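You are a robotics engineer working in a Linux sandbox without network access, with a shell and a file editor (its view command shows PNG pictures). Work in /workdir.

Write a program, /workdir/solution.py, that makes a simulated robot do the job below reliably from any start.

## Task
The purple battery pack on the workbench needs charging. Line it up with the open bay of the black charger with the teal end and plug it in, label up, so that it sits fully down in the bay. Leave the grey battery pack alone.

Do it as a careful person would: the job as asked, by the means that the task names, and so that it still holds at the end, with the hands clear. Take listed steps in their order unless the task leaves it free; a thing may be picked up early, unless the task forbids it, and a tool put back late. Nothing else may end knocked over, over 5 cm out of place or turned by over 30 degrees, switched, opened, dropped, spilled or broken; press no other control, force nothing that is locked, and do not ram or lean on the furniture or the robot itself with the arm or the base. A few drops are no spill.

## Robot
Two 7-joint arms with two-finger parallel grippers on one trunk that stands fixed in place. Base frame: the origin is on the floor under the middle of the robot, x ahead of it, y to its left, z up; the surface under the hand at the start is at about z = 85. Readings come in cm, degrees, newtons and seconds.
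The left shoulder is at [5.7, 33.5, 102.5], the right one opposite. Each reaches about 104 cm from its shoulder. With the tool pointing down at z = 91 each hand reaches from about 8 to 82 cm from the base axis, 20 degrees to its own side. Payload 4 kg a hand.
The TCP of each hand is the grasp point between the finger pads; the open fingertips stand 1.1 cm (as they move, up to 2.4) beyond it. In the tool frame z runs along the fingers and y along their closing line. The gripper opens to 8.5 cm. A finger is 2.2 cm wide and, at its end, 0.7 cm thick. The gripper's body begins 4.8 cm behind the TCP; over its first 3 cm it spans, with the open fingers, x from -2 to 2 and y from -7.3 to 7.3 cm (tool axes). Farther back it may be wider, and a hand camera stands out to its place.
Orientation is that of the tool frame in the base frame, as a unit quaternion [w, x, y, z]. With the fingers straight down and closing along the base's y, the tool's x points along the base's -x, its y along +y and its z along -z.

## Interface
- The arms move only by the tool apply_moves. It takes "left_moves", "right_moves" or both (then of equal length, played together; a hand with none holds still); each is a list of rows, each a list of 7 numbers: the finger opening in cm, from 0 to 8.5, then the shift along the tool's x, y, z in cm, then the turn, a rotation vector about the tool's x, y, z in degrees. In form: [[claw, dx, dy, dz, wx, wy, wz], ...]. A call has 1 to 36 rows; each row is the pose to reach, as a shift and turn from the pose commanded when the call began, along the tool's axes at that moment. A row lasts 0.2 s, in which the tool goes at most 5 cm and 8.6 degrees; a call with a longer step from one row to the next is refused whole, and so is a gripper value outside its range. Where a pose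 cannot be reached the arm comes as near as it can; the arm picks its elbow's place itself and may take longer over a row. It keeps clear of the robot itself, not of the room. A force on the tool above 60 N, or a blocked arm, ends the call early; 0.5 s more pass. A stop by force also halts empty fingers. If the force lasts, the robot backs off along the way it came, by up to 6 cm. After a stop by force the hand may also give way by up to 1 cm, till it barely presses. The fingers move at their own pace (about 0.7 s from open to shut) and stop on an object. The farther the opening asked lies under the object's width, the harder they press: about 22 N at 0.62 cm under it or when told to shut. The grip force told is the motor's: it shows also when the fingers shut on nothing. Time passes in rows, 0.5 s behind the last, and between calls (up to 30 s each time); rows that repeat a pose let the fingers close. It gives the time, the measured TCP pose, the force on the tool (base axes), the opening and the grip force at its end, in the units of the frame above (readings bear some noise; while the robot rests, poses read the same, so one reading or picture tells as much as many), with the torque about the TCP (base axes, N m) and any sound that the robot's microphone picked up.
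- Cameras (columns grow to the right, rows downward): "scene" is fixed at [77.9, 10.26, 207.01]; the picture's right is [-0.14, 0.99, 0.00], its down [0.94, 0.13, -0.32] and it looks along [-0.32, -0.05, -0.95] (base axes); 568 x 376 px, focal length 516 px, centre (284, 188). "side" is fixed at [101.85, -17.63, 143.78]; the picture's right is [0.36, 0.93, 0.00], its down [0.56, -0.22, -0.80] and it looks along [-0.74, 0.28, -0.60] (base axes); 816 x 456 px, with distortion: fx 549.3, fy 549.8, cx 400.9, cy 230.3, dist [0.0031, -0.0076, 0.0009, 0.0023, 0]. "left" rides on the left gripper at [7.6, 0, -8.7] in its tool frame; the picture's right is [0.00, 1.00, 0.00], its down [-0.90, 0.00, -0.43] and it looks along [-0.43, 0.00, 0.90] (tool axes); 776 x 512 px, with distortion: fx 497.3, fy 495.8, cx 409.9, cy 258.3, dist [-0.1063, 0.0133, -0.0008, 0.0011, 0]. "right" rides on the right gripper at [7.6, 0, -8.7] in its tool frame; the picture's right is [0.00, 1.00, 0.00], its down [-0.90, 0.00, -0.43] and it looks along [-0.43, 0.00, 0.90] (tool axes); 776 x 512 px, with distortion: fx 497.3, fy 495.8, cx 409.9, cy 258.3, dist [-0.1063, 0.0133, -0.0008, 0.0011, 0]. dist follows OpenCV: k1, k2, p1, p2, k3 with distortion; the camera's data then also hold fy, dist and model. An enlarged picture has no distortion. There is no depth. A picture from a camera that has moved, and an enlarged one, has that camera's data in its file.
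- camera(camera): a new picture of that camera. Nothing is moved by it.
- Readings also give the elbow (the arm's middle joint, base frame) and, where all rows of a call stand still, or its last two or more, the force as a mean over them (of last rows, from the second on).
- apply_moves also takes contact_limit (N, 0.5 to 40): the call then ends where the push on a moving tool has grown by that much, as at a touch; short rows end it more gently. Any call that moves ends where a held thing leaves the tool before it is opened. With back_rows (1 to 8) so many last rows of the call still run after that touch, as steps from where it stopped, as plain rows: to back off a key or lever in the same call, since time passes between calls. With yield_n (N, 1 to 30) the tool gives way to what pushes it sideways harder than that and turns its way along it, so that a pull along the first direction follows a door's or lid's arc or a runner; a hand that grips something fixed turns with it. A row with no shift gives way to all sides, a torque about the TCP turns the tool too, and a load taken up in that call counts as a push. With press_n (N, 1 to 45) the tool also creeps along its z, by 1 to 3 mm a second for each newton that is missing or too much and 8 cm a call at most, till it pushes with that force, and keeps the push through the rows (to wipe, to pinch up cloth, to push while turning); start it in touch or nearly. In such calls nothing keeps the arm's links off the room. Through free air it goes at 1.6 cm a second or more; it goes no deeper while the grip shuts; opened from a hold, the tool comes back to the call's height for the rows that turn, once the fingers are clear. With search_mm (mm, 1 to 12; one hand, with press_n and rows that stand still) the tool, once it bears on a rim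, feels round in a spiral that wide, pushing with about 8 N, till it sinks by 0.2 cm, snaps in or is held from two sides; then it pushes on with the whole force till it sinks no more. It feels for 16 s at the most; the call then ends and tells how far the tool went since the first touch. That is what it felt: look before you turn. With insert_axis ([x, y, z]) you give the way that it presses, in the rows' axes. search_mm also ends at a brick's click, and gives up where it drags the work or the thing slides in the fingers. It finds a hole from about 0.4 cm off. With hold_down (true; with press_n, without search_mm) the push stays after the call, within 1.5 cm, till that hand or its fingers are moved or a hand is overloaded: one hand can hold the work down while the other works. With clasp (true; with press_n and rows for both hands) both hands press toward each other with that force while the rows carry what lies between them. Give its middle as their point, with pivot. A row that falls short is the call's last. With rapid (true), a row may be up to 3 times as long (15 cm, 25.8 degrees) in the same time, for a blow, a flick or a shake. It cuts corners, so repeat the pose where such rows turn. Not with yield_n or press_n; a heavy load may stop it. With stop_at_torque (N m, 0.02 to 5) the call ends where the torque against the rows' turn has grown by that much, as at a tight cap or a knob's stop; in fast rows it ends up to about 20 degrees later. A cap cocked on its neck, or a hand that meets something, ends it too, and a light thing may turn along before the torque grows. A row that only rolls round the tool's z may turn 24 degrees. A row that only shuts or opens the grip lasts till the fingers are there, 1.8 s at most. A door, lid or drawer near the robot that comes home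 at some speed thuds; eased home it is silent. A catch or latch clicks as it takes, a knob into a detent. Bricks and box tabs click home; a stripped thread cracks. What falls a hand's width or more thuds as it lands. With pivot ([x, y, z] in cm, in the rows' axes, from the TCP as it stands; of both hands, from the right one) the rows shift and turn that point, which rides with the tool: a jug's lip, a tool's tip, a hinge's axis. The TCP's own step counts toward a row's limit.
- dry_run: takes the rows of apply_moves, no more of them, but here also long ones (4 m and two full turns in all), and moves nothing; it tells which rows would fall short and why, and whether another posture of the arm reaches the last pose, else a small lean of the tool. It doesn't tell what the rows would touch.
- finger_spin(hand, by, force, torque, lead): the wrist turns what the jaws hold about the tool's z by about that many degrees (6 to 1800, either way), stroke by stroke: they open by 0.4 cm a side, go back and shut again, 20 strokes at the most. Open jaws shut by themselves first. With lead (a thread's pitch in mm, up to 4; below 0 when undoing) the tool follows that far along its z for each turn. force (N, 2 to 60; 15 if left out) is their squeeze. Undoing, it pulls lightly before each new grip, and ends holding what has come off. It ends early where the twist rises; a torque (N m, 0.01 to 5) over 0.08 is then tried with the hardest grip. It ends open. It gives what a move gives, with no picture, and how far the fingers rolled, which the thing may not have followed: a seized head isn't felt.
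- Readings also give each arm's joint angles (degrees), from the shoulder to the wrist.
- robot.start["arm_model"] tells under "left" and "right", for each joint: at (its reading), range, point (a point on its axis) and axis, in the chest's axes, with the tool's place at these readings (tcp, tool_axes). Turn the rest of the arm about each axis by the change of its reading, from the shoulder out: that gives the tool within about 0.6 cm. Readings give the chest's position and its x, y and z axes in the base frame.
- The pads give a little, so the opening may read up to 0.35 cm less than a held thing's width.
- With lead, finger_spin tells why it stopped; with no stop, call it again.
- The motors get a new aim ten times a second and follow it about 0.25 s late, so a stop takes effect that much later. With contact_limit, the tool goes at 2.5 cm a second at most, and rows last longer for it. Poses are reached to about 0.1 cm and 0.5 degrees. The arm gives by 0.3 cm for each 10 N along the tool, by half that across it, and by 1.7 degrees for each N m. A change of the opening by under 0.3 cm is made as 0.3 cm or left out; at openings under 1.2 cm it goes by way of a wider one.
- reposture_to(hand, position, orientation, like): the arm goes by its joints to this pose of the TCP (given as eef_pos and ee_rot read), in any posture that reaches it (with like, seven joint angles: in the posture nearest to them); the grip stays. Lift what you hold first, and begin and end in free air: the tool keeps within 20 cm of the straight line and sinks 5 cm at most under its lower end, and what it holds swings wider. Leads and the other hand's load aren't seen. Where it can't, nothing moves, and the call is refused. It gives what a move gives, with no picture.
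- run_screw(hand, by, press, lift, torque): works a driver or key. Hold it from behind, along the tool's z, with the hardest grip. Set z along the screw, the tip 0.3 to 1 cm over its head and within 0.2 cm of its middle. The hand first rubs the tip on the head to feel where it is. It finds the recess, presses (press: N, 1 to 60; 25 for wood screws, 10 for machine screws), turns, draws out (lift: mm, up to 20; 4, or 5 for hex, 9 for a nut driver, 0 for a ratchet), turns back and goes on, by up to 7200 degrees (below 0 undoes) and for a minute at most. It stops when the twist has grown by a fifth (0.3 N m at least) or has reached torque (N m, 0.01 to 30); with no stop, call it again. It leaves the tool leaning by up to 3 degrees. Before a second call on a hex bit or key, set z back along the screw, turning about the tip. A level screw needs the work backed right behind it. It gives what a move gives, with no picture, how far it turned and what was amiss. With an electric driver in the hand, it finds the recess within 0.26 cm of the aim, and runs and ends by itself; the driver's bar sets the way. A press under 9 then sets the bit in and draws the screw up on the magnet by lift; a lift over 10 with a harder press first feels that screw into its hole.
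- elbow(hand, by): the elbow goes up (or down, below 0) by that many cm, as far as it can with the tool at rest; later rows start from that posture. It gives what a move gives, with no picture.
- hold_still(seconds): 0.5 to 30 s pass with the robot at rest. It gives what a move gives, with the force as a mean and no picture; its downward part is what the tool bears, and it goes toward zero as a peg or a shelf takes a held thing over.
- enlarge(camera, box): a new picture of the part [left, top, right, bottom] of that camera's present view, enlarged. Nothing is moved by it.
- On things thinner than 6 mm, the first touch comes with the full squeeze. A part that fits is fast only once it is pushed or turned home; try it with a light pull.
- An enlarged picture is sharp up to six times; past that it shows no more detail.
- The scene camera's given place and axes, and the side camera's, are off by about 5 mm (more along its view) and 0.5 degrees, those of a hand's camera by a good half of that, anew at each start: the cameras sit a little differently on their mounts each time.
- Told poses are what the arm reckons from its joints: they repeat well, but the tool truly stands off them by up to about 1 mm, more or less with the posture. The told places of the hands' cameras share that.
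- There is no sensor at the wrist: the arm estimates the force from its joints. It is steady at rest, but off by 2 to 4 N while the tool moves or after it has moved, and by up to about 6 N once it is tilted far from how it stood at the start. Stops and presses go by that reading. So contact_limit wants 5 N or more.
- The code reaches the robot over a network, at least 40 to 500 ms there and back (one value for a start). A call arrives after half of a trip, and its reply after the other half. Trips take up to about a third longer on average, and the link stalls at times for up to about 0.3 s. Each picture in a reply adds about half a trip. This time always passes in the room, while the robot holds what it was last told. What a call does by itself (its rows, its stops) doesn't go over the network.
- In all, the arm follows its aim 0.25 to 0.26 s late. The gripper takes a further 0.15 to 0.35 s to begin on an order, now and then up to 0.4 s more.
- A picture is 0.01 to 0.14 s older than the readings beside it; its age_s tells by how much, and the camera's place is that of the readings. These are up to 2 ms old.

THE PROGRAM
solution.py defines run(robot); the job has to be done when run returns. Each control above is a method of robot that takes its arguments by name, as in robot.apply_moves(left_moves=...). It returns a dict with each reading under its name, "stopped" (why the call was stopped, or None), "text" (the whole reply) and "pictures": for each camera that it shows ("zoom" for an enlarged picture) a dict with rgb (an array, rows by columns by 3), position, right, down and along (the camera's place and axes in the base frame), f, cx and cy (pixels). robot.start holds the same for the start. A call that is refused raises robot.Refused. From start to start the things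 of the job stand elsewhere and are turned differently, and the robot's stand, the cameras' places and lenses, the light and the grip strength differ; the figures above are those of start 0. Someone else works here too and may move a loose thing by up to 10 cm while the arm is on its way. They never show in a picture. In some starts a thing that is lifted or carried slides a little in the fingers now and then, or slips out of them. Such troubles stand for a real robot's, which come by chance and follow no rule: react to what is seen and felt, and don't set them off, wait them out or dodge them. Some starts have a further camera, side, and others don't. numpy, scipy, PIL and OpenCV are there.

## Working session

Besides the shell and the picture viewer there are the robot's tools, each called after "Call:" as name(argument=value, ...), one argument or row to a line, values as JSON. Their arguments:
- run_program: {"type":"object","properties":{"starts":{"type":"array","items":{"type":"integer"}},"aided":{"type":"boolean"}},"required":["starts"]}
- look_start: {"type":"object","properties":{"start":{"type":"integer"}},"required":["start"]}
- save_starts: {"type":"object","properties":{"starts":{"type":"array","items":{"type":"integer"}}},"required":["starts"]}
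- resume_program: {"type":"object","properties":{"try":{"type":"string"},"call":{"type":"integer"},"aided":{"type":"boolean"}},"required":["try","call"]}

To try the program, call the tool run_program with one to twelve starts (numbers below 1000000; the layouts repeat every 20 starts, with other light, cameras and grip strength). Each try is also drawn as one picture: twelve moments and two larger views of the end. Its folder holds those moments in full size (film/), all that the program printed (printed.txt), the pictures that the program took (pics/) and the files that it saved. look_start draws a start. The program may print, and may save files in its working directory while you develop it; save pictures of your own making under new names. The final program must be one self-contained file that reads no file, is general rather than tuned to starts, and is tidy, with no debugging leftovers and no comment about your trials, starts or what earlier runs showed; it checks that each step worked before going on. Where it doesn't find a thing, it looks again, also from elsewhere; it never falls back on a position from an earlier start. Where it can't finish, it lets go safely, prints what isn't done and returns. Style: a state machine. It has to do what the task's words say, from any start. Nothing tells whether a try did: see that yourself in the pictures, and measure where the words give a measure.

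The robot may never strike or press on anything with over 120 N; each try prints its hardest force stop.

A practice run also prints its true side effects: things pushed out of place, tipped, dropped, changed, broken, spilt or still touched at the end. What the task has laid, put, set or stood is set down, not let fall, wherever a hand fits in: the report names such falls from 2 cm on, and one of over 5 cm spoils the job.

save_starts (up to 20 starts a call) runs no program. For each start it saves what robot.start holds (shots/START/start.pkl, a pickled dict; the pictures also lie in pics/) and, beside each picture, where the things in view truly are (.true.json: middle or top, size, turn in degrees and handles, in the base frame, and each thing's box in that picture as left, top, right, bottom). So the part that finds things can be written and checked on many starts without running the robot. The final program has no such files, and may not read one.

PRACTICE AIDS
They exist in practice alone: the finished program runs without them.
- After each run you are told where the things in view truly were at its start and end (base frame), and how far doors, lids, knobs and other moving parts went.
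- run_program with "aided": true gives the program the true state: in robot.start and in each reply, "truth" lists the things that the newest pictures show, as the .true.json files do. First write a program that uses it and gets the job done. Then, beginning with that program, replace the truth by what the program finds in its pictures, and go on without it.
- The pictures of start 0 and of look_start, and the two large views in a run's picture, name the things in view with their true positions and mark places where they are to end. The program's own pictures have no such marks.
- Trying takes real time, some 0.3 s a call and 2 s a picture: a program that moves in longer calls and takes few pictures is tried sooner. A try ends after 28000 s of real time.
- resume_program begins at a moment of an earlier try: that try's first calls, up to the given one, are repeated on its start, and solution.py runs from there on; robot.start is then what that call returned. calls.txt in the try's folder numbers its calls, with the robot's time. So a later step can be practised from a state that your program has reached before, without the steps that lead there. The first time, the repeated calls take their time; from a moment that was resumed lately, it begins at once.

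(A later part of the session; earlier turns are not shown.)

```bash
cd /workdir && wc -l dev/vision.py dev/control.py solution.py && cat dev/build.sh && cat dev/vision.py
```

```text
  242 dev/vision.py
  614 dev/control.py
  857 solution.py
 1713 total
cd /workdir
(echo "from collections import Counter"; cat dev/vision.py dev/control.py) > solution.py
python -c "import ast;ast.parse(open('solution.py').read())"
import cv2
import numpy as np
from scipy.ndimage import map_coordinates
from scipy.optimize import least_squares
from scipy.spatial.transform import Rotation

PACK_LABEL = np.array([6.02, 4.62])
CHARGER_LABEL = np.array([2.62, 9.02])


class Pose:
    """A rigid frame: rotation matrix R (its axes as columns) and origin p."""

    def __init__(self, R, p):
        self.R, self.p = np.asarray(R, float), np.asarray(p, float)

    def __mul__(self, other):
        return Pose(self.R @ other.R, self.at(other.p))

    def inverse(self):
        return Pose(self.R.T, -self.R.T @ self.p)

    def at(self, local):
        return np.asarray(local, float) @ self.R.T + self.p

    def shifted(self, by):
        return Pose(self.R, self.p + by)

    @property
    def yaw(self):
        return np.degrees(np.arctan2(self.R[1, 0], self.R[0, 0]))

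    @property
    def tilt(self):
        return np.degrees(np.arccos(np.clip(self.R[2, 2], -1, 1)))


def turn(axis, degrees):
    return Rotation.from_euler(axis, degrees, degrees=True).as_matrix()


def offset(x, y, z):
    return Pose(np.eye(3), [x, y, z])


def gap(a, b):
    """Distance and angle between two poses."""
    return np.linalg.norm(a.p - b.p), np.degrees(Rotation.from_matrix(a.R.T @ b.R).magnitude())


class View:
    """A picture with the geometry of its camera."""

    def __init__(self, picture):
        self.rgb = np.asarray(picture["rgb"], np.float32)
        axes = np.array([picture["right"], picture["down"], picture["along"]], float).T
        self.pose = Pose(Rotation.from_matrix(axes).as_matrix(), picture["position"])
        self.f = picture["f"]
        self.K = np.array([[self.f, 0, picture["cx"] - 0.5],
                           [0, picture.get("fy", self.f), picture["cy"] - 0.5], [0, 0, 1]], float)
        self.dist = np.array(picture.get("dist", np.zeros(5)), float)
        r, g, b = np.log(cv2.GaussianBlur(self.rgb, (0, 0), 0.9) + 10).transpose(2, 0, 1)
        self.tints = {"purple": (r + b) / 2 - g, "teal": g - r}
        purple = (self.tints["purple"] > 0.075) & (b - g > 0.01) & (r - g > 0.02) & (r - b < 0.4) & (r + b > 7.4)
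        teal = (self.tints["teal"] > 0.13) & (b - g > -0.14) & (b - g < 0.22) & (g + b > 7.4)
        self.masks = {"purple": purple.astype(np.uint8), "teal": teal.astype(np.uint8)}

    def rays(self, pixels):
        flat = cv2.undistortPoints(np.asarray(pixels, float).reshape(-1, 1, 2), self.K, self.dist)[:, 0]
        return np.c_[flat, np.ones(len(flat))] @ self.pose.R.T

    def on_level(self, pixels, z):
        rays = self.rays(pixels)
        return self.pose.p + rays * ((z - self.pose.p[2]) / np.minimum(rays[:, 2:], -1e-3))

    def pixels(self, points):
        local = self.pose.inverse().at(np.reshape(points, (-1, 3)))
        pixels = cv2.projectPoints(local, np.zeros(3), np.zeros(3), self.K, self.dist)[0][:, 0]
        pixels[np.hypot(local[:, 0], local[:, 1]) > 1.3 * local[:, 2]] = -1e3
        return pixels

    def inside(self, pixels, margin=2):
        height, width = self.rgb.shape[:2]
        return np.all((pixels >= margin) & (pixels < [width - margin, height - margin]), axis=-1)

    def sample(self, image, pixels):
        return map_coordinates(image, [pixels[..., 1], pixels[..., 0]], order=1, mode="nearest")

    def brightness(self, frame, xs, ys):
        """Mean brightness of a patch of a frame's xy plane; None if it is out of the picture."""
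        x, y = np.meshgrid(np.linspace(*xs, 12), np.linspace(*ys, 12))
        pixels = self.pixels(frame.at(np.c_[x.ravel(), y.ravel(), np.zeros(x.size)]))
        pixels = pixels[self.inside(pixels)]
        return self.sample(self.rgb[..., 1], pixels).mean() if len(pixels) > 70 else None

    def patches(self, colour):
        """The convex outline of each patch of that colour, the largest first."""
        mask = self.masks[colour]
        count, parts, stats, _ = cv2.connectedComponentsWithStats(cv2.dilate(mask, np.ones((7, 7), np.uint8)))
        for i in 1 + np.argsort(-stats[1:, cv2.CC_STAT_AREA]):
            if stats[i, cv2.CC_STAT_AREA] > 200:
                yield cv2.convexHull(cv2.findNonZero(mask * (parts == i)))

    def label_borders(self, colour):
        """For each patch of that colour, the sub-pixel points inside it where the colour steps
        up to white, and the directions of those steps."""
        key = np.ascontiguousarray(self.rgb[..., 1 if colour == "purple" else 0])
        smooth = cv2.GaussianBlur(key, (0, 0), 0.9)
        ridges = cv2.Canny(smooth.astype(np.uint8), 20, 35, L2gradient=True)
        slope = [cv2.Sobel(cv2.GaussianBlur(key, (0, 0), 1.3), cv2.CV_32F, *d) for d in ((1, 0), (0, 1))]
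        near = cv2.dilate(self.masks[colour], np.ones((3, 3), np.uint8)).astype(np.float32)
        tint = self.tints[colour]
        for outline in self.patches(colour):
            within = cv2.fillConvexPoly(np.zeros_like(key), outline, 1)
            reach = np.clip(np.sqrt(within.sum()) / 30, 2.2, 4.0)
            points = np.argwhere(ridges * within)[:, ::-1].astype(float)
            points = points[self.inside(points, 5)]
            inward = np.stack([self.sample(s, points) for s in slope], axis=1)
            inward /= np.linalg.norm(inward, axis=1, keepdims=True) + 1e-9
            steps = np.linspace(-reach, reach, 21)
            across = points[:, None] + steps[:, None] * inward[:, None]
            profile = self.sample(key, across)
            keep = ((self.sample(near, across[:, 0]) > 0.5) & (self.sample(tint, across[:, -1]) < 0.6 * self.sample(tint, across[:, 0]))
                    & (profile[:, -1] > 1.2 * profile[:, 0] + 10) & (self.sample(within, points + 2 * reach * inward) > 0.5))
            if keep.sum() < 25:
                continue
            rise = np.diff(profile[keep], axis=1)
            weight = np.maximum(rise - 0.3 * rise.max(axis=1, keepdims=True), 0)
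            shift = weight @ (steps[1:] + steps[:-1]) / 2 / weight.sum(axis=1)
            border = np.stack([points[keep] + shift[:, None] * inward[keep], inward[keep]])
            yield border
            columns, rows = points[keep].astype(int).T
            marks = np.zeros_like(ridges)
            marks[rows, columns] = 1
            chains = cv2.connectedComponents(cv2.dilate(marks, np.ones((2, 2), np.uint8)))[1][rows, columns]
            for chain, length in enumerate(np.bincount(chains)):
                if 40 < length < 0.95 * len(chains):
                    yield border[:, chains == chain]

    def on_plane(self, rays, frame):
        """Where rays meet a frame's xy plane, and how many pixels a cm measures there."""
        eye, local = frame.inverse().at(self.pose.p), rays @ frame.R
        depth = -eye[2] / np.minimum(local[:, 2], -1e-3)
        return eye[:2] + depth[:, None] * local[:, :2], self.f / np.maximum(depth, 1)

    def flattened(self, border, frame):
        """Border points in a frame's xy plane, with the angles of their outward normals."""
        points, inward = border
        xy = self.on_plane(self.rays(points), frame)[0]
        tangent = self.on_plane(self.rays(points + inward[:, ::-1] * [1, -1]), frame)[0] - xy
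        return xy, np.arctan2(tangent[:, 0], -tangent[:, 1])

    def fit_label(self, border, size, guess, spread):
        """Fits a rectangle to border points. spread: how far it may stray from the guess (degrees
        about and cm along the guess's axes). Gives its pose and the number of its edges seen."""
        rays, half = self.rays(border[0]), size / 2
        edge = np.round(self.flattened(border, guess)[1] / (np.pi / 2)).astype(int) % 4
        axis, sign, index = edge % 2, np.where(edge < 2, 1, -1), np.arange(len(edge))

        def pose_of(v):
            return guess * Pose(Rotation.from_rotvec(v[:3], degrees=True).as_matrix(), v[3:])

        def misses(v):
            xy, scale = self.on_plane(rays, pose_of(v))
            return (sign * xy[index, axis] - half[axis]) * scale, xy[index, 1 - axis] / half[1 - axis]

        def residuals(v, softness):
            miss = misses(v)[0]
            return np.r_[softness * np.arcsinh(miss / softness) * weight, v / spread]

        v, weight = np.zeros(6), np.full(len(edge), np.sqrt(40 / len(edge)))
        for softness in (3, 1, 0.5):
            v = least_squares(residuals, v, args=(softness,), method="lm", max_nfev=150).x
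            miss, along = misses(v)
            weight = np.sqrt(40 / len(edge)) * (np.abs(miss) < 3 * softness + 2 * np.median(np.abs(miss))) * (np.abs(along) < 1.2)
        good = (np.abs(miss) < 1.3) & (np.abs(along) < 1)
        edges = sum(len(np.unique(np.floor(5 * along[good & (edge == e)]))) >= 3 for e in range(4))
        return pose_of(v), edges * (good.mean() > 0.4)


def arrow_score(view, label):
    """How much darker the pack's label is where its arrow should be than at the other end."""
    arrow, blank = view.brightness(label, (1.6, 2.1), (-.3, .3)), view.brightness(label, (-2.8, -1.3), (-1.6, 1.6))
    return -1 if arrow is None or blank is None else 1 - arrow / blank


def bay_score(view, label):
    """How well the charger's bold print and black body lie on the label's -x side."""
    bold, fine = (view.brightness(label, xs, (-3.3, 3.3)) for xs in ((-.9, -.2), (.2, .9)))
    rails = [view.brightness(label, (-7, -3.5), ys) for ys in ((-5, -4.2), (4.2, 5))]
    rails = [r for r in rails if r is not None]
    if bold is None or fine is None or (rails and min(rails) > 0.65 * fine):
        return -1
    return 1 - bold / fine + (0.1 * (1 - min(rails) / fine) if rails else 0)


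KINDS = {"pack": ("purple", PACK_LABEL, arrow_score, 0.2),
         "charger": ("teal", CHARGER_LABEL, bay_score, 0.03)}


def rough_labels(view, border, size, z, spread):
    """Level poses round the height z whose rectangle about matches the border points."""
    xy, normals = view.flattened(border, offset(0, 0, z))
    yaw = np.angle(np.exp(4j * normals).sum()) / 4
    R = turn("z", np.degrees(yaw))
    edge = np.round((normals - yaw) / (np.pi / 2)).astype(int) % 4
    if np.bincount(edge, minlength=4).min() < 3:
        return
    high, low = np.reshape([np.median((xy @ R[:2, :2])[edge == e, e % 2]) for e in range(4)], (2, 2))
    if min(high - low) < 0.5:
        return
    scale = np.sqrt(size.prod() / np.prod(high - low))
    origin = R @ np.r_[(high + low) / 2, z]
    if spread[5] > 1:
        origin = view.pose.p + (origin - view.pose.p) * scale
    if 0.5 < scale < 2:
        yield Pose(R, origin)
        yield Pose(R @ turn("z", 90), origin)


def find_label(view, kind, z, spread):
    """The pose of a label that is seen whole, looked for round the height z; or None."""
    colour, size, score, least = KINDS[kind]
    best = None
    for border in view.label_borders(colour):
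        for guess in rough_labels(view, border, size, z, spread):
            fit, edges = view.fit_label(border, size, guess, spread)
            for label in (fit, fit * Pose(turn("z", 180), np.zeros(3))) if edges == 4 else ():
                value = score(view, label)
                if value > least:
                    least, best = value, label
    return best


def track_label(view, kind, guess, spread):
    """The pose of a label near a guess, from three of its edges or more; or None."""
    colour, size = KINDS[kind][:2]
    for border in view.label_borders(colour):
        label, edges = view.fit_label(border, size, guess, spread)
        if edges >= 3 and np.linalg.norm(label.p - guess.p) < 4:
            return label
    return None
```

```bash
cd /workdir && cat dev/control.py
```

```text
# ---------------------------------------------------------------- arms

UP = np.array([0.0, 0.0, 1.0])
OPEN, SHUT = 8.5, 0.0
TOUCH = 8                       # N; a push this much higher counts as contact
FINGER = np.array([2.2, 0.8])   # width and thickness of a fingertip


def wrap(degrees):
    return (degrees + 180) % 360 - 180


def tool_down(heading):
    """Fingers straight down, the hand camera looking out towards that heading."""
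    return turn("z", heading) @ np.diag([-1.0, 1.0, -1.0])


def heading_of(tool):
    return np.degrees(np.arctan2(-tool.R[0, 1], tool.R[1, 1]))


class Arm:
    def __init__(self, robot, name):
        self.robot, self.name = robot, name
        self.side = 1 if name == "left" else -1
        self.reply, self.claw = robot.start, OPEN
        model = robot.start["arm_model"][name]
        joints = np.array(model["point"])
        self.shoulder = np.r_[joints[0, :2], joints[1, 2]] + robot.start["chest position"]
        self.upper_arm = np.linalg.norm(joints[3] - joints[1])
        self.forearm = np.linalg.norm(joints[5] - joints[3])
        self.hand_length = np.linalg.norm(model["tcp"] - joints[5])
        self.mount = self.pose.inverse() * View(robot.start["pictures"][name]).pose
        self.camera_error = np.zeros(3)

    def reading(self, what):
        return self.reply[f"{self.name}_{what}"]

    @property
    def pose(self):
        return Pose(Rotation.from_quat(np.roll(self.reading("ee_rot"), -1)).as_matrix(), self.reading("eef_pos"))

    def is_at(self, goal, cm, degrees):
        distance, angle = gap(self.pose, goal)
        return distance < cm and angle < degrees

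    def look(self):
        view = View(self.robot.camera(camera=self.name)["pictures"][self.name])
        view.pose = view.pose * offset(*self.camera_error)
        return view

    def view_pose(self, R, point, distance):
        """The tool pose from which the hand camera has a point just above its picture's middle."""
        camera = Pose(R, np.zeros(3)) * self.mount
        return Pose(R, point - camera.at([0, -0.12 * distance, distance]))

    def to_wrist(self, tool):
        return tool.at([0, 0, -self.hand_length]) - self.shoulder

    def spare_reach(self, tool):
        return self.upper_arm + self.forearm - np.linalg.norm(self.to_wrist(tool))

    def to_top_elbow(self, tool):
        """From the shoulder to the highest place that the elbow can take at that pose."""
        wrist = self.to_wrist(tool)
        span = np.linalg.norm(wrist)
        along = min((self.upper_arm ** 2 - self.forearm ** 2 + span ** 2) / (2 * span), self.upper_arm)
        across = UP - wrist * wrist[2] / span ** 2
        return along * wrist / span + np.sqrt(self.upper_arm ** 2 - along ** 2) * across / np.linalg.norm(across)

    def bearing(self, tool):
        x, y, _ = self.to_wrist(tool)
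        return np.degrees(np.arctan2(y, x))

    def wrist_roll(self, tool):
        """About what the last joint reads at that pose."""
        return wrap(180 - self.side * (heading_of(tool) - self.bearing(tool)))

    def spin_to(self, goal):
        """The turn about the vertical that leads to a pose, the way round that the wrist allows."""
        shortest = wrap(heading_of(goal) - heading_of(self.pose))
        if abs(shortest) < 20:
            return shortest
        roll = self.wrist_roll(goal) - self.reading("joint angles")[6]
        allowed = self.bearing(goal) - self.bearing(self.pose) - self.side * roll
        return shortest + 360 * round((allowed - shortest) / 360)

    def play(self, rows, **options):
        rows = [[self.claw] + [float(v) for v in row] for row in rows]
        self.reply = self.robot.apply_moves(**{f"{self.name}_moves": rows}, **options)
        self.log()  # DEBUG
        return self.reply["stopped"]

    def log(self, what=""):  # DEBUG
        dbg("   ", self.reply["clock"], self.name, what, self.reading("eef_pos"), round(heading_of(self.pose), 1), self.reading("opening"), self.reading("ft_force"), self.reading("joint angles"), "E", self.reading("elbow"), self.reply["stopped"], [l for l in self.reply["text"].split("\n") if not l.startswith(("left_", "right_", "chest", "clock", "right joints", "left joints", "stopped"))])  # DEBUG
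# DEBUG
    def grip(self, claw):
        self.claw = claw
        self.play([np.zeros(6)] * 4)

    def raise_elbow(self):
        """Turning the hand lets the elbow sink, and the upper arm with it; this undoes that."""
        sunk = (self.shoulder + self.to_top_elbow(self.pose))[2] - self.reading("elbow")[2]
        if sunk > 1.5:
            self.reply = self.robot.elbow(hand=self.name, by=float(sunk))
            self.log(f"elbow {sunk:.1f}")  # DEBUG

    def step(self, goal, speed=18.0, **options):
        """Goes straight towards a pose, turning by 100 degrees at the most.
        Gives whether that was the whole way, and why it was stopped."""
        self.raise_elbow()
        start, spin = self.pose, self.spin_to(goal)
        shift = goal.p - start.p
        tip = Rotation.from_matrix((turn("z", spin) @ start.R).T @ goal.R).as_rotvec(degrees=True)
        angle = abs(spin) + np.linalg.norm(tip)
        count = 1.3 * max(np.linalg.norm(shift) / (0.2 * speed), angle / 8.0)
        share = 1 / max(np.ceil(count / 30), np.ceil(angle / 100), 1)
        times = np.linspace(0, 1, int(count * share) + 2)[1:]
        rows = []
        for f in share * (times - 0.25 * np.sin(2 * np.pi * times) / (2 * np.pi)):
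            R = turn("z", f * spin) @ start.R @ Rotation.from_rotvec(f * tip, degrees=True).as_matrix()
            rows.append(np.r_[start.R.T @ shift * f, Rotation.from_matrix(start.R.T @ R).as_rotvec(degrees=True)])
        return share == 1, self.play(rows + rows[-1:], **options)

    def move(self, goal, **options):
        """Goes all the way to a pose; tells why it was stopped, if it was."""
        for _ in range(6):
            whole, stopped = self.step(goal, **options)
            if whole or stopped:
                return stopped
        return "the arm gets no farther"

    def park(self):
        """Up and out to the arm's own side, in a posture that reaches far."""
        rest = Pose(tool_down(35 * self.side), self.shoulder + [30, self.side, 18])
        if self.is_at(rest, 2, 10):
            return
        if self.pose.p[2] < rest.p[2] - 9:
            self.move(Pose(self.pose.R, np.r_[self.pose.p[:2], rest.p[2] - 7]))
        self.move(rest)
        joints = self.reading("joint angles")
        if abs(joints[0]) > 75 or abs(joints[2]) > 110:
            try:
                self.reply = self.robot.reposture_to(
                    hand=self.name, position=rest.p.tolist(),
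                    orientation=np.roll(Rotation.from_matrix(rest.R).as_quat(), 1).tolist(),
                    like=[0, 0, 0, 75, 0, 105, 145])
                self.log("reposture")  # DEBUG
            except self.robot.Refused:
                print(f"The {self.name} arm keeps its posture.")


# ---------------------------------------------------------------- the job

# The pose of the pack or the charger is that of its label: z up, x towards the pack's arrow
# or away from the charger's bay.
BENCH = 85.0
PACK_SIZE = np.array([9.3, 6.6, 5.4])
PACK_MIDDLE = offset(-0.42, 0, 0)
CHARGER_HEIGHT = 5.5
CHARGER_PLAN = np.mgrid[-12.75:2.3:0.25, -5.5:5.6:0.25, 0:1].reshape(3, -1).T
SEAT = offset(-6.78, 0, 3.0)
RAIL_TOP = np.array([-26.2, 0, 14.0])   # far top edge of the socket rail, which the upper arms reach over
ARM_RADIUS = 6.3

GRIP_DEPTH = 1.2    # as deep as lets the fingertips clear the charger once the pack is down
HOVER = 5.0
CLEARANCE = 2.2     # of the carried pack over the charger
PUSH_OPENING = 3.0

# How far a label may stray from its guess: degrees about, then cm along, its own axes.
LEVEL = np.array([0.5, 0.5, 90, 10, 10, 1.0])
STANDING = np.array([0.5, 0.5, 90, 10, 10, 5.0])
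FREE = np.array([25, 25, 90, 10, 10, 5.0])
STILL = np.array([3, 3, 10, 2, 2, 1.0])
PINCHED = np.array([2, 20, 2, 3, 1, 3.0])


def levelled(label):
    return Pose(turn("z", label.yaw), label.p)


def at_height(pose, z):
    return Pose(pose.R, np.r_[pose.p[:2], z])


class Lost(Exception):
    """The pack has left the fingers."""


class Grip:
    """A way to hold the pack by its long sides: with which arm, with the hand camera at the
    arrow's end (heading 180) or at the other (0), and how far the hand leans to reach farther."""

    def __init__(self, arm, heading, lean):
        self.arm, self.heading, self.lean = arm, heading, lean
        self.tool = PACK_MIDDLE * Pose(tool_down(heading) @ turn("y", lean), [0, 0, lean / 90 - GRIP_DEPTH])

    def on(self, pack, above=0.0):
        return pack * self.tool.shifted(above * UP)


class Job:
    """A state machine: each state does one step, checks it and returns the next state."""

    def __init__(self, robot):
        self.robot = robot
        self.arms = [Arm(robot, "right"), Arm(robot, "left")]
        self.grips = [Grip(arm, heading, lean) for arm in self.arms for heading in (180, 0) for lean in (0, 10, 20, 30)]
        self.grip = None            # the grip in use
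        self.pack = None
        self.charger = None
        self.sighted_by = None      # the arm whose camera has measured the charger
        self.held = None            # the pack in the tool's frame, while it is held
        self.free_place = None      # where the pack last lay free on the bench
        self.sander = np.zeros((0, 3))
        self.snags = np.zeros((0, 3))   # where fingers met something beside the pack
        self.failed = set()         # grips that did not get over the pack
        self.visits = Counter()

    def run(self):
        state = self.survey
        while state is not None:
            self.visits[state.__name__] += 1
            if self.visits[state.__name__] > 15:
                state = self.give_up
            dbg("State:", state.__name__)  # DEBUG
            try:
                state = state()
            except Lost:
                state = self.recover
            except self.robot.Refused as refusal:
                print("A call was refused:", refusal)
                state = self.give_up if state != self.give_up else self.report_failure

    # Places

    @property
    def arm(self):
        return self.grip.arm

    @property
    def seat(self):
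        return self.charger * SEAT

    @property
    def carry_height(self):
        return self.charger.p[2] + CLEARANCE + PACK_SIZE[2]

    def near_charger(self, pack):
        """The nearest place at carrying height where the hand has room to turn."""
        x, y, _ = self.charger.inverse().at(pack.p)
        return at_height(Pose(levelled(pack).R, self.charger.at([np.clip(x, -7, 5), np.clip(y, -3, 3), 0])), self.carry_height)

    def is_seated(self):
        off = self.seat.inverse() * self.pack
        dbg("    seat", show(off))  # DEBUG
        return np.abs(off.p[:2]).max() < 0.6 and abs(off.p[2]) < 0.25 and off.tilt < 3 and abs(off.yaw) < 6

    def space_round(self, frame, size, snags=True):
        """The gap between a level rectangle and the charger, or the places where fingers were stopped."""
        points = np.r_[self.charger.at(CHARGER_PLAN), self.snags if snags else self.snags[:0]]
        beyond = np.abs(frame.inverse().at(points)[:, :2]) - np.divide(size, 2)
        return (np.linalg.norm(np.maximum(beyond, 0), axis=1) + np.minimum(beyond.max(axis=1), 0)).min()

    def finger_room(self, pack):
        if pack.p[2] > self.charger.p[2] + 2:
            return np.inf
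        return self.space_round(levelled(pack) * PACK_MIDDLE, [FINGER[0], OPEN + 2 * FINGER[1]])

    def strain(self, arm, tool):
        """How ill a pose suits an arm: out of reach, the wrist at its end, the upper arm low
        over the socket rail, or the hand camera close to the rail or the sander."""
        edge, elbow = self.charger.at(RAIL_TOP) - arm.shoulder, arm.to_top_elbow(tool)
        headroom = (edge[0] * elbow[2] - edge[2] * elbow[0]) / np.hypot(elbow[0], elbow[2]) - ARM_RADIUS
        camera = (tool * arm.mount).p
        to_sander = np.linalg.norm((self.sander - camera)[:, :2], axis=1).min(initial=np.inf)
        excess = [0.8 - arm.spare_reach(tool), abs(arm.wrist_roll(tool)) - 158, 3 - headroom,
                  -15.5 - self.charger.inverse().at(camera)[0], 9 - to_sander]
        return np.maximum(excess, 0) @ [10, 1, 4, 3, 2]

    def cost(self, grip):
        arm, start, end = grip.arm, grip.on(self.pack), grip.on(self.seat)
        lift = max(self.carry_height - self.pack.p[2], HOVER) * UP
        strain = max(self.strain(arm, tool) for tool in (start, start.shifted(lift), end))
        swing = abs(arm.wrist_roll(start) - arm.wrist_roll(end))
        return (strain + 0.15 * grip.lean + swing / 90 + (grip.heading == 0) - 2 * (arm is self.sighted_by)
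                - (grip is self.grip) + 30 * (grip in self.failed))

    # Senses and motions

    def overviews(self):
        """Pictures of the bench, with how to read them: from the fixed cameras, then from the hands."""
        for name in ("scene", "side"):
            if name in self.robot.start["pictures"]:
                view = View(self.robot.camera(camera=name)["pictures"][name])
                if name == "scene":
                    teal = cv2.morphologyEx(view.masks["teal"], cv2.MORPH_OPEN, np.ones((7, 7)))
                    pixels = 4 * np.argwhere(teal[::4, ::4])[:, ::-1]
                    self.sander = view.on_level(pixels, BENCH + CHARGER_HEIGHT) if len(pixels) else self.sander[:0]
                yield view, LEVEL
        for arm in self.arms:
            for x, y in ((40, 20), (44, 4), (54, 10)):
                arm.move(Pose(tool_down(0), [x, y * arm.side, BENCH + 30]))
                yield arm.look(), FREE
            arm.park()

    def see_pack(self):
        label = find_label(self.arm.look(), "pack", self.pack.p[2], FREE)
        dbg("    pack", show(label))  # DEBUG
        if label is not None:
            self.pack = levelled(label) if label.tilt < 3 else label
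        return label is not None

    def see_held(self):
        """Makes sure that the pack is in the fingers and measures how it sits there.
        Gives the picture, or None if the label cannot be made out."""
        arm = self.arm
        for _ in range(2):
            if arm.reading("opening") < PACK_SIZE[1] - 1:
                raise Lost
            view = arm.look()
            label = track_label(view, "pack", arm.pose * self.held, PINCHED)
            dbg("    held", show(label), "in grip", label and show(self.grip.tool * arm.pose.inverse() * label))  # DEBUG
            if label is not None:
                self.held, self.pack = arm.pose.inverse() * label, label
                return view
            arm.grip(SHUT)
        return None

    def bring_pack(self, label, **options):
        return self.arm.move(label * self.held.inverse(), **options)

    def let_go(self):
        self.arm.grip(OPEN)
        self.held = None
        self.arm.move(self.arm.pose.shifted(HOVER * UP), speed=10)

    def set_down(self):
        """Stands the held pack where it was taken from."""
        pack = self.arm.pose * self.held
        self.bring_pack(at_height(pack, self.carry_height + 1))
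        if not self.arm.is_at(at_height(self.free_place, self.carry_height + 1) * self.held.inverse(), 3, 20):
            self.bring_pack(self.near_charger(self.free_place).shifted(UP))
        self.bring_pack(at_height(self.free_place, self.carry_height + 1))
        self.bring_pack(self.free_place.shifted(-UP), contact_limit=TOUCH)
        self.let_go()

    def clear_away(self, arm):
        """Takes a hand off the bench by way of the free space over the charger."""
        if self.charger is not None and arm.pose.p[2] < self.charger.p[2] + 18:
            arm.move(Pose(tool_down(heading_of(arm.pose)), self.seat.p + 19.5 * UP))
        arm.park()

    # States

    def survey(self):
        """Clears the view and finds pack, charger and sander roughly."""
        for arm in self.arms:
            self.clear_away(arm)
        pack = charger = None
        for view, spread in self.overviews():
            pack = pack or find_label(view, "pack", BENCH + PACK_SIZE[2], spread)
            charger = charger or find_label(view, "charger", BENCH + CHARGER_HEIGHT, LEVEL)
            dbg("    pack", show(pack), "charger", show(charger))  # DEBUG
            if pack and charger:
                self.pack, self.charger, self.sighted_by = levelled(pack), levelled(charger), None
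                local = self.charger.inverse().at(self.sander)
                self.sander = self.sander[(np.linalg.norm(local[:, :2], axis=1) > 9) & (local[:, 0] > -15)]
                return self.plan
        return self.survey if self.visits["survey"] < 2 else self.give_up

    def plan(self):
        """Chooses the grip that suits both the pack's place and the bay."""
        self.grip = min(self.grips, key=self.cost)
        dbg("    grip", self.arm.name, self.grip.heading, self.grip.lean, round(self.cost(self.grip), 1))  # DEBUG
        for arm in self.arms:
            if arm is not self.arm:
                self.clear_away(arm)
        return self.approach if self.sighted_by is self.arm else self.sight_charger

    def sight_charger(self):
        """Measures the charger from two opposite sides, which also tells how far the hand camera
        stands off its given place."""
        arm, cameras, labels = self.arm, [], []
        for heading in (180 - self.grip.heading, self.grip.heading):
            R = tool_down(self.charger.yaw + heading)
            if not labels:
                arm.move(Pose(tool_down(heading_of(arm.pose)), self.seat.p + 19.5 * UP))
            for distance in (21, 28):
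                arm.move(arm.view_pose(R, self.charger.p, distance))
                view = arm.look()
                label = find_label(view, "charger", self.charger.p[2], STANDING)
                dbg("    charger", show(label))  # DEBUG
                if label is not None:
                    break
            else:
                return self.survey
            cameras.append(view.pose.R)
            labels.append(label)
        first, second = (label.p for label in labels)
        error = np.linalg.solve(np.r_[(cameras[1] - cameras[0])[:2], cameras[1][2:]],
                                np.r_[(first - second)[:2], BENCH + CHARGER_HEIGHT - second[2]])
        dbg("    error", error.round(2))  # DEBUG
        if np.linalg.norm(error) > 2:
            return self.survey
        arm.camera_error += error
        charger = levelled(labels[1]).shifted(cameras[1] @ error)
        if gap(charger, self.charger)[0] < 3:
            self.pack = self.pack.shifted(charger.p - self.charger.p)
        self.charger, self.sighted_by = charger, arm
        return self.plan

    def approach(self):
        """Hovers over the pack until it is seen to lie still, square under the open fingers."""
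        arm, hover = self.arm, self.grip.on(self.pack, HOVER)
        if abs(arm.spin_to(hover)) > 30:
            for heading in (heading_of(arm.pose), heading_of(hover)):
                over_charger = Pose(tool_down(heading), self.charger.at([-2, 0, 12]))
                if not arm.is_at(over_charger, 5, 10):
                    arm.move(over_charger)
        if np.linalg.norm((hover.p - arm.pose.p)[:2]) > 4:
            arm.move(hover.shifted(3 * UP + 0.25 * (self.seat.p - hover.p) * [1, 1, 0]))
        for _ in range(5):
            hover, before = self.grip.on(self.pack, HOVER), self.pack
            if arm.move(hover, contact_limit=TOUCH + 4) or not arm.is_at(hover, 1.0, 5):
                self.failed.add(self.grip)
                return self.plan
            if not self.see_pack():
                return self.relocate
            distance, angle = gap(self.pack, before)
            if distance > 2 or angle > 10:
                self.failed.clear()
                return self.plan
            if distance < 0.2 and angle < 1.5:
                dbg("    room", round(self.finger_room(self.pack), 2))  # DEBUG
                return self.grasp if self.finger_room(self.pack) > 0.2 else self.make_room
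        return self.relocate

    def relocate(self):
        """Looks for the pack again from where the hand is, and failing that from afar."""
        self.robot.hold_still(seconds=1.0)
        if not self.see_pack():
            return self.survey
        return self.verify if self.is_seated() else self.plan

    def make_room(self):
        """Pushes the pack by one of its ends to where both fingers fit down beside it."""
        arm, pack, pushes = self.arm, levelled(self.pack), []
        lead = 0.8
        least = min(self.space_round(pack * PACK_MIDDLE, PACK_SIZE[:2], snags=False), 0) - 0.1
        for end in (1, -1):
            behind = pack * offset(end * ((PACK_SIZE[0] + FINGER[0]) / 2 + lead), 0, 0)
            if self.space_round(behind * PACK_MIDDLE, [FINGER[0], PUSH_OPENING + 2 * FINGER[1]]) < 0.2:
                continue
            for slant in (-20, 0, 20):
                for length in np.arange(1.5, 7.1, 0.5):
                    way = -end * length * turn("z", pack.yaw + slant)[:, 0]
                    if self.space_round(pack.shifted(way) * PACK_MIDDLE, PACK_SIZE[:2], snags=False) < least:
                        break
                    if self.finger_room(pack.shifted(way)) > 0.7:
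                        start = self.grip.on(behind)
                        stray = gap(pack.shifted(way), self.free_place or self.charger)[0]
                        pushes.append((length + 0.5 * stray + self.strain(arm, start), start,
                                       start.shifted(way - end * lead * pack.R[:, 0])))
                        break
        if not pushes:
            self.snags = self.snags[:0]
            return self.grasp
        _, start, end = min(pushes, key=lambda push: push[0])
        dbg("    push", show(start), show(end))  # DEBUG
        arm.grip(PUSH_OPENING)
        if not (arm.move(start.shifted(HOVER * UP), contact_limit=TOUCH + 4) or arm.move(start, contact_limit=TOUCH)):
            arm.move(end, contact_limit=2 * TOUCH)
            self.pack = pack.shifted(arm.pose.p - start.p)
            arm.move(arm.pose.shifted(0.1 * (start.p - end.p)))
        else:
            self.snags = np.r_[self.snags, [start.p]]
        arm.move(at_height(arm.pose, start.p[2] + HOVER), speed=10)
        arm.grip(OPEN)
        return self.plan

    def grasp(self):
        """Lowers the fingers round the pack, sees that it is still between them and shuts them."""
        arm, hover = self.arm, self.arm.pose
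        touched = arm.move(self.grip.on(self.pack), contact_limit=TOUCH)
        label = track_label(arm.look(), "pack", self.pack, STILL)
        dbg("    between", show(label))  # DEBUG
        if label is None:
            self.failed.add(self.grip)
        else:
            off = self.grip.on(label).inverse() * arm.pose
            if abs(off.p[0]) < 0.6 and abs(off.p[1]) < 0.5 and off.p[2] > -0.9 and abs(off.yaw) < 4:
                arm.grip(SHUT)
                if abs(arm.reading("opening") - PACK_SIZE[1]) < 0.5:
                    self.held = arm.pose.inverse() * label
                    if self.free_place is None or label.p[2] < self.charger.p[2] + 0.5:
                        self.free_place = levelled(label)
                    return self.lift
                arm.grip(OPEN)
            elif touched and gap(label, self.pack)[0] < 0.5:
                self.snags = np.r_[self.snags, arm.pose.at([[0, side * (OPEN + FINGER[1]) / 2, 0] for side in (1, -1)])]
        arm.move(hover, speed=10)
        return self.plan

    def lift(self):
        """Lifts the pack straight up to just over the charger's top."""
        if self.see_held() is None:
            return self.put_back
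        self.bring_pack(at_height(self.pack, max(self.carry_height, self.pack.p[2] + 1)), speed=10)
        return self.put_back if self.see_held() is None else self.carry

    def carry(self):
        """Brings the pack over the bay with its arrow to the teal end, a stretch at a time."""
        for goal in (self.near_charger(self.pack), at_height(self.seat, self.carry_height)):
            for _ in range(6):
                whole, stopped = self.arm.step(goal * self.held.inverse())
                if self.see_held() is None or stopped:
                    return self.put_back
                if whole:
                    break
        return self.align

    def align(self):
        """Brings the pack's foot square over the bay's mouth, by what the hand camera sees."""
        for _ in range(6):
            view = self.see_held()
            if view is None:
                return self.put_back
            label = track_label(view, "charger", self.charger, STANDING)
            if label is not None:
                self.charger = levelled(label)
            mouth = self.seat.shifted(2.9 * UP)
            off, angle = (mouth.inverse() * self.pack).p, gap(mouth, self.pack)[1]
            aside = np.abs(off[:2]).max()
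            dbg("    off", off.round(2), round(angle, 1), "charger", show(label))  # DEBUG
            if aside < 0.12 and abs(off[2]) < 0.3 and angle < 1:
                return self.insert
            self.bring_pack(at_height(mouth, self.carry_height) if aside > 1 or angle > 6 else mouth, speed=6)
        return self.insert if aside < 0.3 else self.put_back

    def insert(self):
        """Lowers the pack to the bay's floor and presses it home."""
        arm = self.arm
        touched = self.bring_pack(self.seat.shifted(-0.9 * UP), speed=2.5, contact_limit=TOUCH)
        if self.see_held() is None:
            return self.put_back
        off = self.seat.inverse() * self.pack
        dbg("    off", show(off))  # DEBUG
        if -0.4 < off.p[2] < 0.8 and off.tilt < 6:
            arm.play([np.zeros(6)] * 8, press_n=14, insert_axis=(arm.pose.R.T @ -UP).tolist())
            return self.release
        self.bring_pack(at_height(self.pack, self.carry_height), speed=6)
        return self.align if touched and self.visits["insert"] % 2 else self.put_back

    def release(self):
        self.let_go()
        return self.verify

    def verify(self):
        """Measures the pack against the charger once the fingers are off it."""
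        arm, R = self.arm, tool_down(self.charger.yaw + self.grip.heading)
        arm.move(arm.view_pose(R, self.seat.p, 19))
        if not self.see_pack():
            return self.survey
        arm.move(arm.view_pose(R, self.charger.p, 22))
        label = track_label(arm.look(), "charger", self.charger, STANDING)
        dbg("    charger", show(label))  # DEBUG
        if label is None:
            return self.survey
        self.charger = levelled(label)
        return self.finish if self.is_seated() else self.plan

    def recover(self):
        """The pack has slipped out: frees the hand and looks where it lies."""
        print("The pack slipped out of the fingers.")
        self.held = None
        self.arm.move(self.arm.pose.shifted(2 * UP))
        self.arm.grip(OPEN)
        return self.relocate

    def put_back(self):
        """Stands the pack on the bench again, to begin afresh."""
        self.set_down()
        return self.survey

    def finish(self):
        self.clear_away(self.arm)
        print("The purple pack sits fully down in the charger, label up, its arrow to the teal end.")

    def give_up(self):
        if self.held is not None:
            self.set_down()
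        for arm in self.arms:
            self.clear_away(arm)
        return self.report_failure

    def report_failure(self):
        print("Not done: the purple pack is not seated in the charger.")


def dbg(*a):  # DEBUG
    print(*a, file=open("debug.txt", "a"))  # DEBUG
# DEBUG
# DEBUG
def show(P):  # DEBUG
    np.set_printoptions(suppress=True)  # DEBUG
    return None if P is None else f"{P.p.round(2)} {Rotation.from_matrix(P.R).as_euler('xyz', degrees=True).round(1)}"  # DEBUG
# DEBUG
# DEBUG
def run(robot):
    Job(robot).run()
```

```bash
cd /workdir && cat runs/009_start205/debug.txt | tail -60; cat runs/009_start205/printed.txt; ls runs/009_start205 runs/009_start205/pics
```

```text
State: survey
    2.3 right  [35.94, -34.04, 120.53] -35.1 8.53 [-0.6, 1.2, -1.6] [14.0, -1.3, 15.8, 78.5, 0.4, 102.9, 146.7] E [5.38, -33.68, 144.5] None []
    4.8 left  [36.0, 33.94, 120.49] 34.9 8.53 [-1.2, -0.9, -1.2] [-23.3, -0.3, -20.9, 77.6, -0.1, 102.8, 147.4] E [5.41, 33.4, 144.58] None []
    pack [65.54 -0.7  90.87] [  -0.    0. -120.] charger [54.5  -2.9  90.99] [0.  0.  0.2]
State: plan
    grip right 180 0 2.0
State: sight_charger
    8.6 right  [47.78, -2.86, 113.47] -35.1 8.53 [-0.5, -0.4, 0.0] [37.6, 28.9, 3.6, 51.7, -1.4, 99.2, 110.3] E [22.49, -21.0, 139.29] None []
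    10.6 right  [55.26, -2.96, 102.29] 0.5 8.53 [-0.1, 1.3, -0.1] [28.9, 39.1, -4.7, 54.5, 2.5, 86.6, 147.6] E [29.4, -20.72, 135.2] None []
    charger [55.57 -2.97 89.82] [ 0.  -0.1  0.1]
    14.9 right  [54.46, -2.92, 102.37] -89.9 8.53 [-0.4, 0.4, -1.2] [39.4, 37.6, 16.5, 57.7, -9.9, 85.7, 64.5] E [26.31, -17.01, 135.69] None []
    18.7 right  [53.75, -2.8, 102.3] -179.5 8.53 [-0.4, 0.3, -0.3] [48.6, 39.0, 35.5, 59.5, -21.4, 87.4, -18.2] E [24.2, -13.42, 134.91] None []
    charger [54.92 -3.03 89.85] [0.  0.1 0. ]
    error [-0.03 -0.02 -0.72]
State: plan
    grip right 0 10 0.8
State: approach
    21.9 right  [53.25, -3.06, 102.61] -120.3 8.53 [-0.6, 0.0, -1.4] [43.2, 36.4, 22.6, 60.5, -13.1, 85.3, 36.0] E [24.7, -16.21, 136.19] None []
    23.6 right  [61.98, -1.04, 97.23] -120.0 8.53 [-1.5, -0.2, -0.9] [35.7, 44.0, 20.2, 56.7, -21.2, 74.1, 42.8] E [30.2, -16.28, 132.61] None []
    26.6 right  [66.47, -0.41, 94.28] -119.9 8.53 [-1.2, -0.8, 0.3] [32.6, 51.9, 19.4, 46.1, -21.9, 76.4, 42.6] E [34.3, -15.6, 128.3] None []
    pack [66.33 -0.91 90.38] [  -0.3   -0.1 -120.2]
    room 4.13
State: grasp
    30.0 right  [66.64, -0.56, 89.27] -120.3 8.53 [0.0, -0.2, 0.9] [32.6, 53.6, 18.4, 51.8, -22.2, 69.0, 44.0] E [35.0, -15.21, 127.29] None []
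    between [66.35 -0.91 90.32] [  -0.4   -0.1 -120.2]
    32.3 right  [66.58, -0.58, 89.37] -120.3 6.6 [-1.3, 0.5, 0.9] [32.5, 53.6, 18.3, 51.7, -22.2, 69.1, 44.0] E [35.0, -15.21, 127.29] None []
State: lift
    held [66.49 -0.98 90.31] [  -0.3   -0.  -120.2] in grip [-0.03  0.12 -0.15] [-0.3 -0.1  0.1]
    34.7 right  [66.6, -0.6, 97.08] -120.3 6.6 [-0.9, 1.1, -4.6] [31.4, 51.3, 18.3, 41.9, -20.8, 80.6, 41.0] E [34.41, -16.28, 128.62] None []
    held [66.44 -1.07 97.43] [  -0.1    1.3 -120.2] in grip [ 0.06  0.1  -0.73] [-0.1  1.2  0. ]
State: carry
    36.5 right  [60.36, -0.63, 97.77] -120.3 6.6 [-0.2, 0.6, -3.6] [37.9, 42.4, 20.9, 58.7, -20.0, 74.1, 41.1] E [28.91, -15.9, 133.41] None []
    held [60.24 -1.05 98.13] [   0.     0.2 -120.3] in grip [ 0.01  0.11 -0.74] [-0.1  1.3  0.1]
    38.8 right  [57.12, -1.26, 97.85] -87.9 0.8 [-1.3, -0.2, -1.6] [33.3, 40.1, 11.6, 61.8, -15.9, 75.6, 71.0] E [28.99, -18.5, 134.59] stopped in row 6 (right hand): the held thing left the tool; the commanded pose is now the measured one []
State: recover
    39.9 right  [57.11, -1.3, 99.82] -88.1 0.0 [0.1, 0.3, -1.2] [33.1, 39.5, 11.6, 59.1, -15.6, 78.8, 70.3] E [28.81, -18.79, 134.91] None []
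    42.3 right  [57.11, -1.29, 99.82] -88.1 8.47 [0.2, 0.3, -1.3] [33.1, 39.5, 11.6, 59.1, -15.6, 78.8, 70.3] E [28.81, -18.79, 134.91] None []
State: relocate
    pack None
State: survey
    46.3 right  [48.41, -3.01, 113.03] -88.1 8.47 [-0.4, 0.0, -0.7] [41.2, 29.6, 12.9, 51.8, -6.6, 99.0, 61.0] E [22.1, -19.69, 138.99] None []
    49.8 right  [36.12, -34.02, 120.64] -35.1 8.47 [-0.9, 0.6, 0.3] [14.3, -1.0, 15.9, 78.0, 0.5, 103.2, 146.7] E [5.59, -33.7, 144.6] None []
    pack None charger [54.5  -2.91 91.  ] [0.  0.  0.2]
    pack None charger [54.5  -2.91 91.  ] [0.  0.  0.2]
    52.6 right  [40.01, -19.94, 114.91] -0.0 8.47 [-0.4, -1.0, -0.1] [24.4, 6.7, 4.2, 80.4, -0.4, 92.8, 159.7] E [10.69, -31.39, 144.31] None []
    pack None charger [54.5  -2.91 91.  ] [0.  0.  0.2]
    54.9 right  [43.94, -4.01, 115.05] -0.1 8.47 [0.2, -0.8, -1.4] [39.0, 23.2, 3.1, 57.9, -1.1, 98.9, 143.6] E [19.31, -22.89, 141.1] None []
    pack None charger [54.5  -2.91 91.  ] [0.  0.  0.2]
    57.0 right  [54.03, -9.96, 114.96] 0.1 8.47 [-1.5, 0.3, 0.3] [27.9, 32.8, 6.1, 42.3, -3.4, 105.0, 156.4] E [26.51, -22.8, 137.81] None []
    pack None charger [54.5  -2.91 91.  ] [0.  0.  0.2]
    60.6 right  [36.05, -34.07, 120.46] -35.0 8.47 [0.7, 0.9, 0.9] [13.2, -1.2, 15.1, 78.5, 0.3, 102.8, 146.9] E [5.5, -33.69, 144.62] None []
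    62.6 left  [40.05, 20.02, 114.92] -0.2 8.53 [-1.0, -1.7, 0.5] [-7.0, 9.1, -33.8, 79.3, 5.2, 93.2, 154.0] E [12.21, 34.39, 144.09] None []
    pack None charger [54.5  -2.91 91.  ] [0.  0.  0.2]
    64.9 left  [43.98, 3.98, 115.01] -0.1 8.53 [-1.9, -0.4, -0.8] [18.7, 27.1, -36.0, 56.7, 15.9, 100.5, 131.4] E [24.09, 27.59, 140.1] None []
    pack None charger [54.5  -2.91 91.  ] [0.  0.  0.2]
    67.1 left  [54.0, 10.15, 114.98] 0.3 8.53 [-1.7, -1.5, 0.5] [13.0, 35.9, -33.6, 41.3, 19.6, 106.6, 144.2] E [29.91, 28.09, 136.79] None []
    pack None charger [54.5  -2.91 91.  ] [0.  0.  0.2]
    70.4 left  [35.95, 33.91, 120.51] 35.2 8.53 [-0.5, 0.2, -0.5] [-24.9, -0.5, -22.3, 77.8, -0.3, 102.6, 147.4] E [5.18, 33.29, 144.6] None []
State: give_up
State: report_failure
The pack slipped out of the fingers.
Not done: the purple pack is not seated in the charger.
runs/009_start205:
calls.txt
debug.txt
film
film.png
pics
printed.txt
solution.py

runs/009_start205/pics:
000_left.json
000_left.png
000_right.json
000_right.png
000_scene.json
000_scene.png
000_side.json
000_side.png
003_scene.json
003_scene.png
007_right.json
007_right.png
011_right.json
011_right.png
016_right.json
016_right.png
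018_right.json
018_right.png
021_right.json
021_right.png
023_right.json
023_right.png
025_right.json
025_right.png
032_right.json
032_right.png
036_scene.json
036_scene.png
037_side.json
037_side.png
039_right.json
039_right.png
041_right.json
041_right.png
044_right.json
044_right.png
048_left.json
048_left.png
050_left.json
050_left.png
053_left.json
053_left.png
```

```bash
cd /workdir && cat dev/mont.py; cat runs/009_start205/calls.txt | cut -c1-140 | sed -n 20,40p; python dev/mont.py /tmp/m.png 2 800 runs/009_start205/pics/{025_right,032_right,036_scene,037_side}.png
```

```text
import sys
from PIL import Image, ImageDraw
out=sys.argv[1]; cols=int(sys.argv[2]); w=int(sys.argv[3]); fs=sys.argv[4:]
h=w*512//776
W=Image.new('RGB',(w*cols,h*((len(fs)+cols-1)//cols)))
for j,f in enumerate(fs):
    im=Image.open(f).convert('RGB'); im.thumbnail((w,h)) if im.width>w else None
    ImageDraw.Draw(im).text((3,3),'/'.join(f.split('/')[-3:]),fill=(255,255,0))
    W.paste(im,((j%cols)*w,(j//cols)*h))
W.save(out)
20 36.5 s apply_moves
21 36.6 s camera
22 38.8 s apply_moves
23 39.9 s apply_moves
24 42.3 s apply_moves
25 44.0 s hold_still
26 44.1 s camera
27 46.3 s apply_moves
28 49.8 s apply_moves
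29 49.9 s camera
30 50.3 s camera
31 52.6 s apply_moves
32 52.7 s camera
33 54.9 s apply_moves
34 55.0 s camera
35 57.0 s apply_moves
36 57.2 s camera
37 60.6 s apply_moves
38 62.6 s apply_moves
39 62.8 s camera
40 64.9 s apply_moves
```

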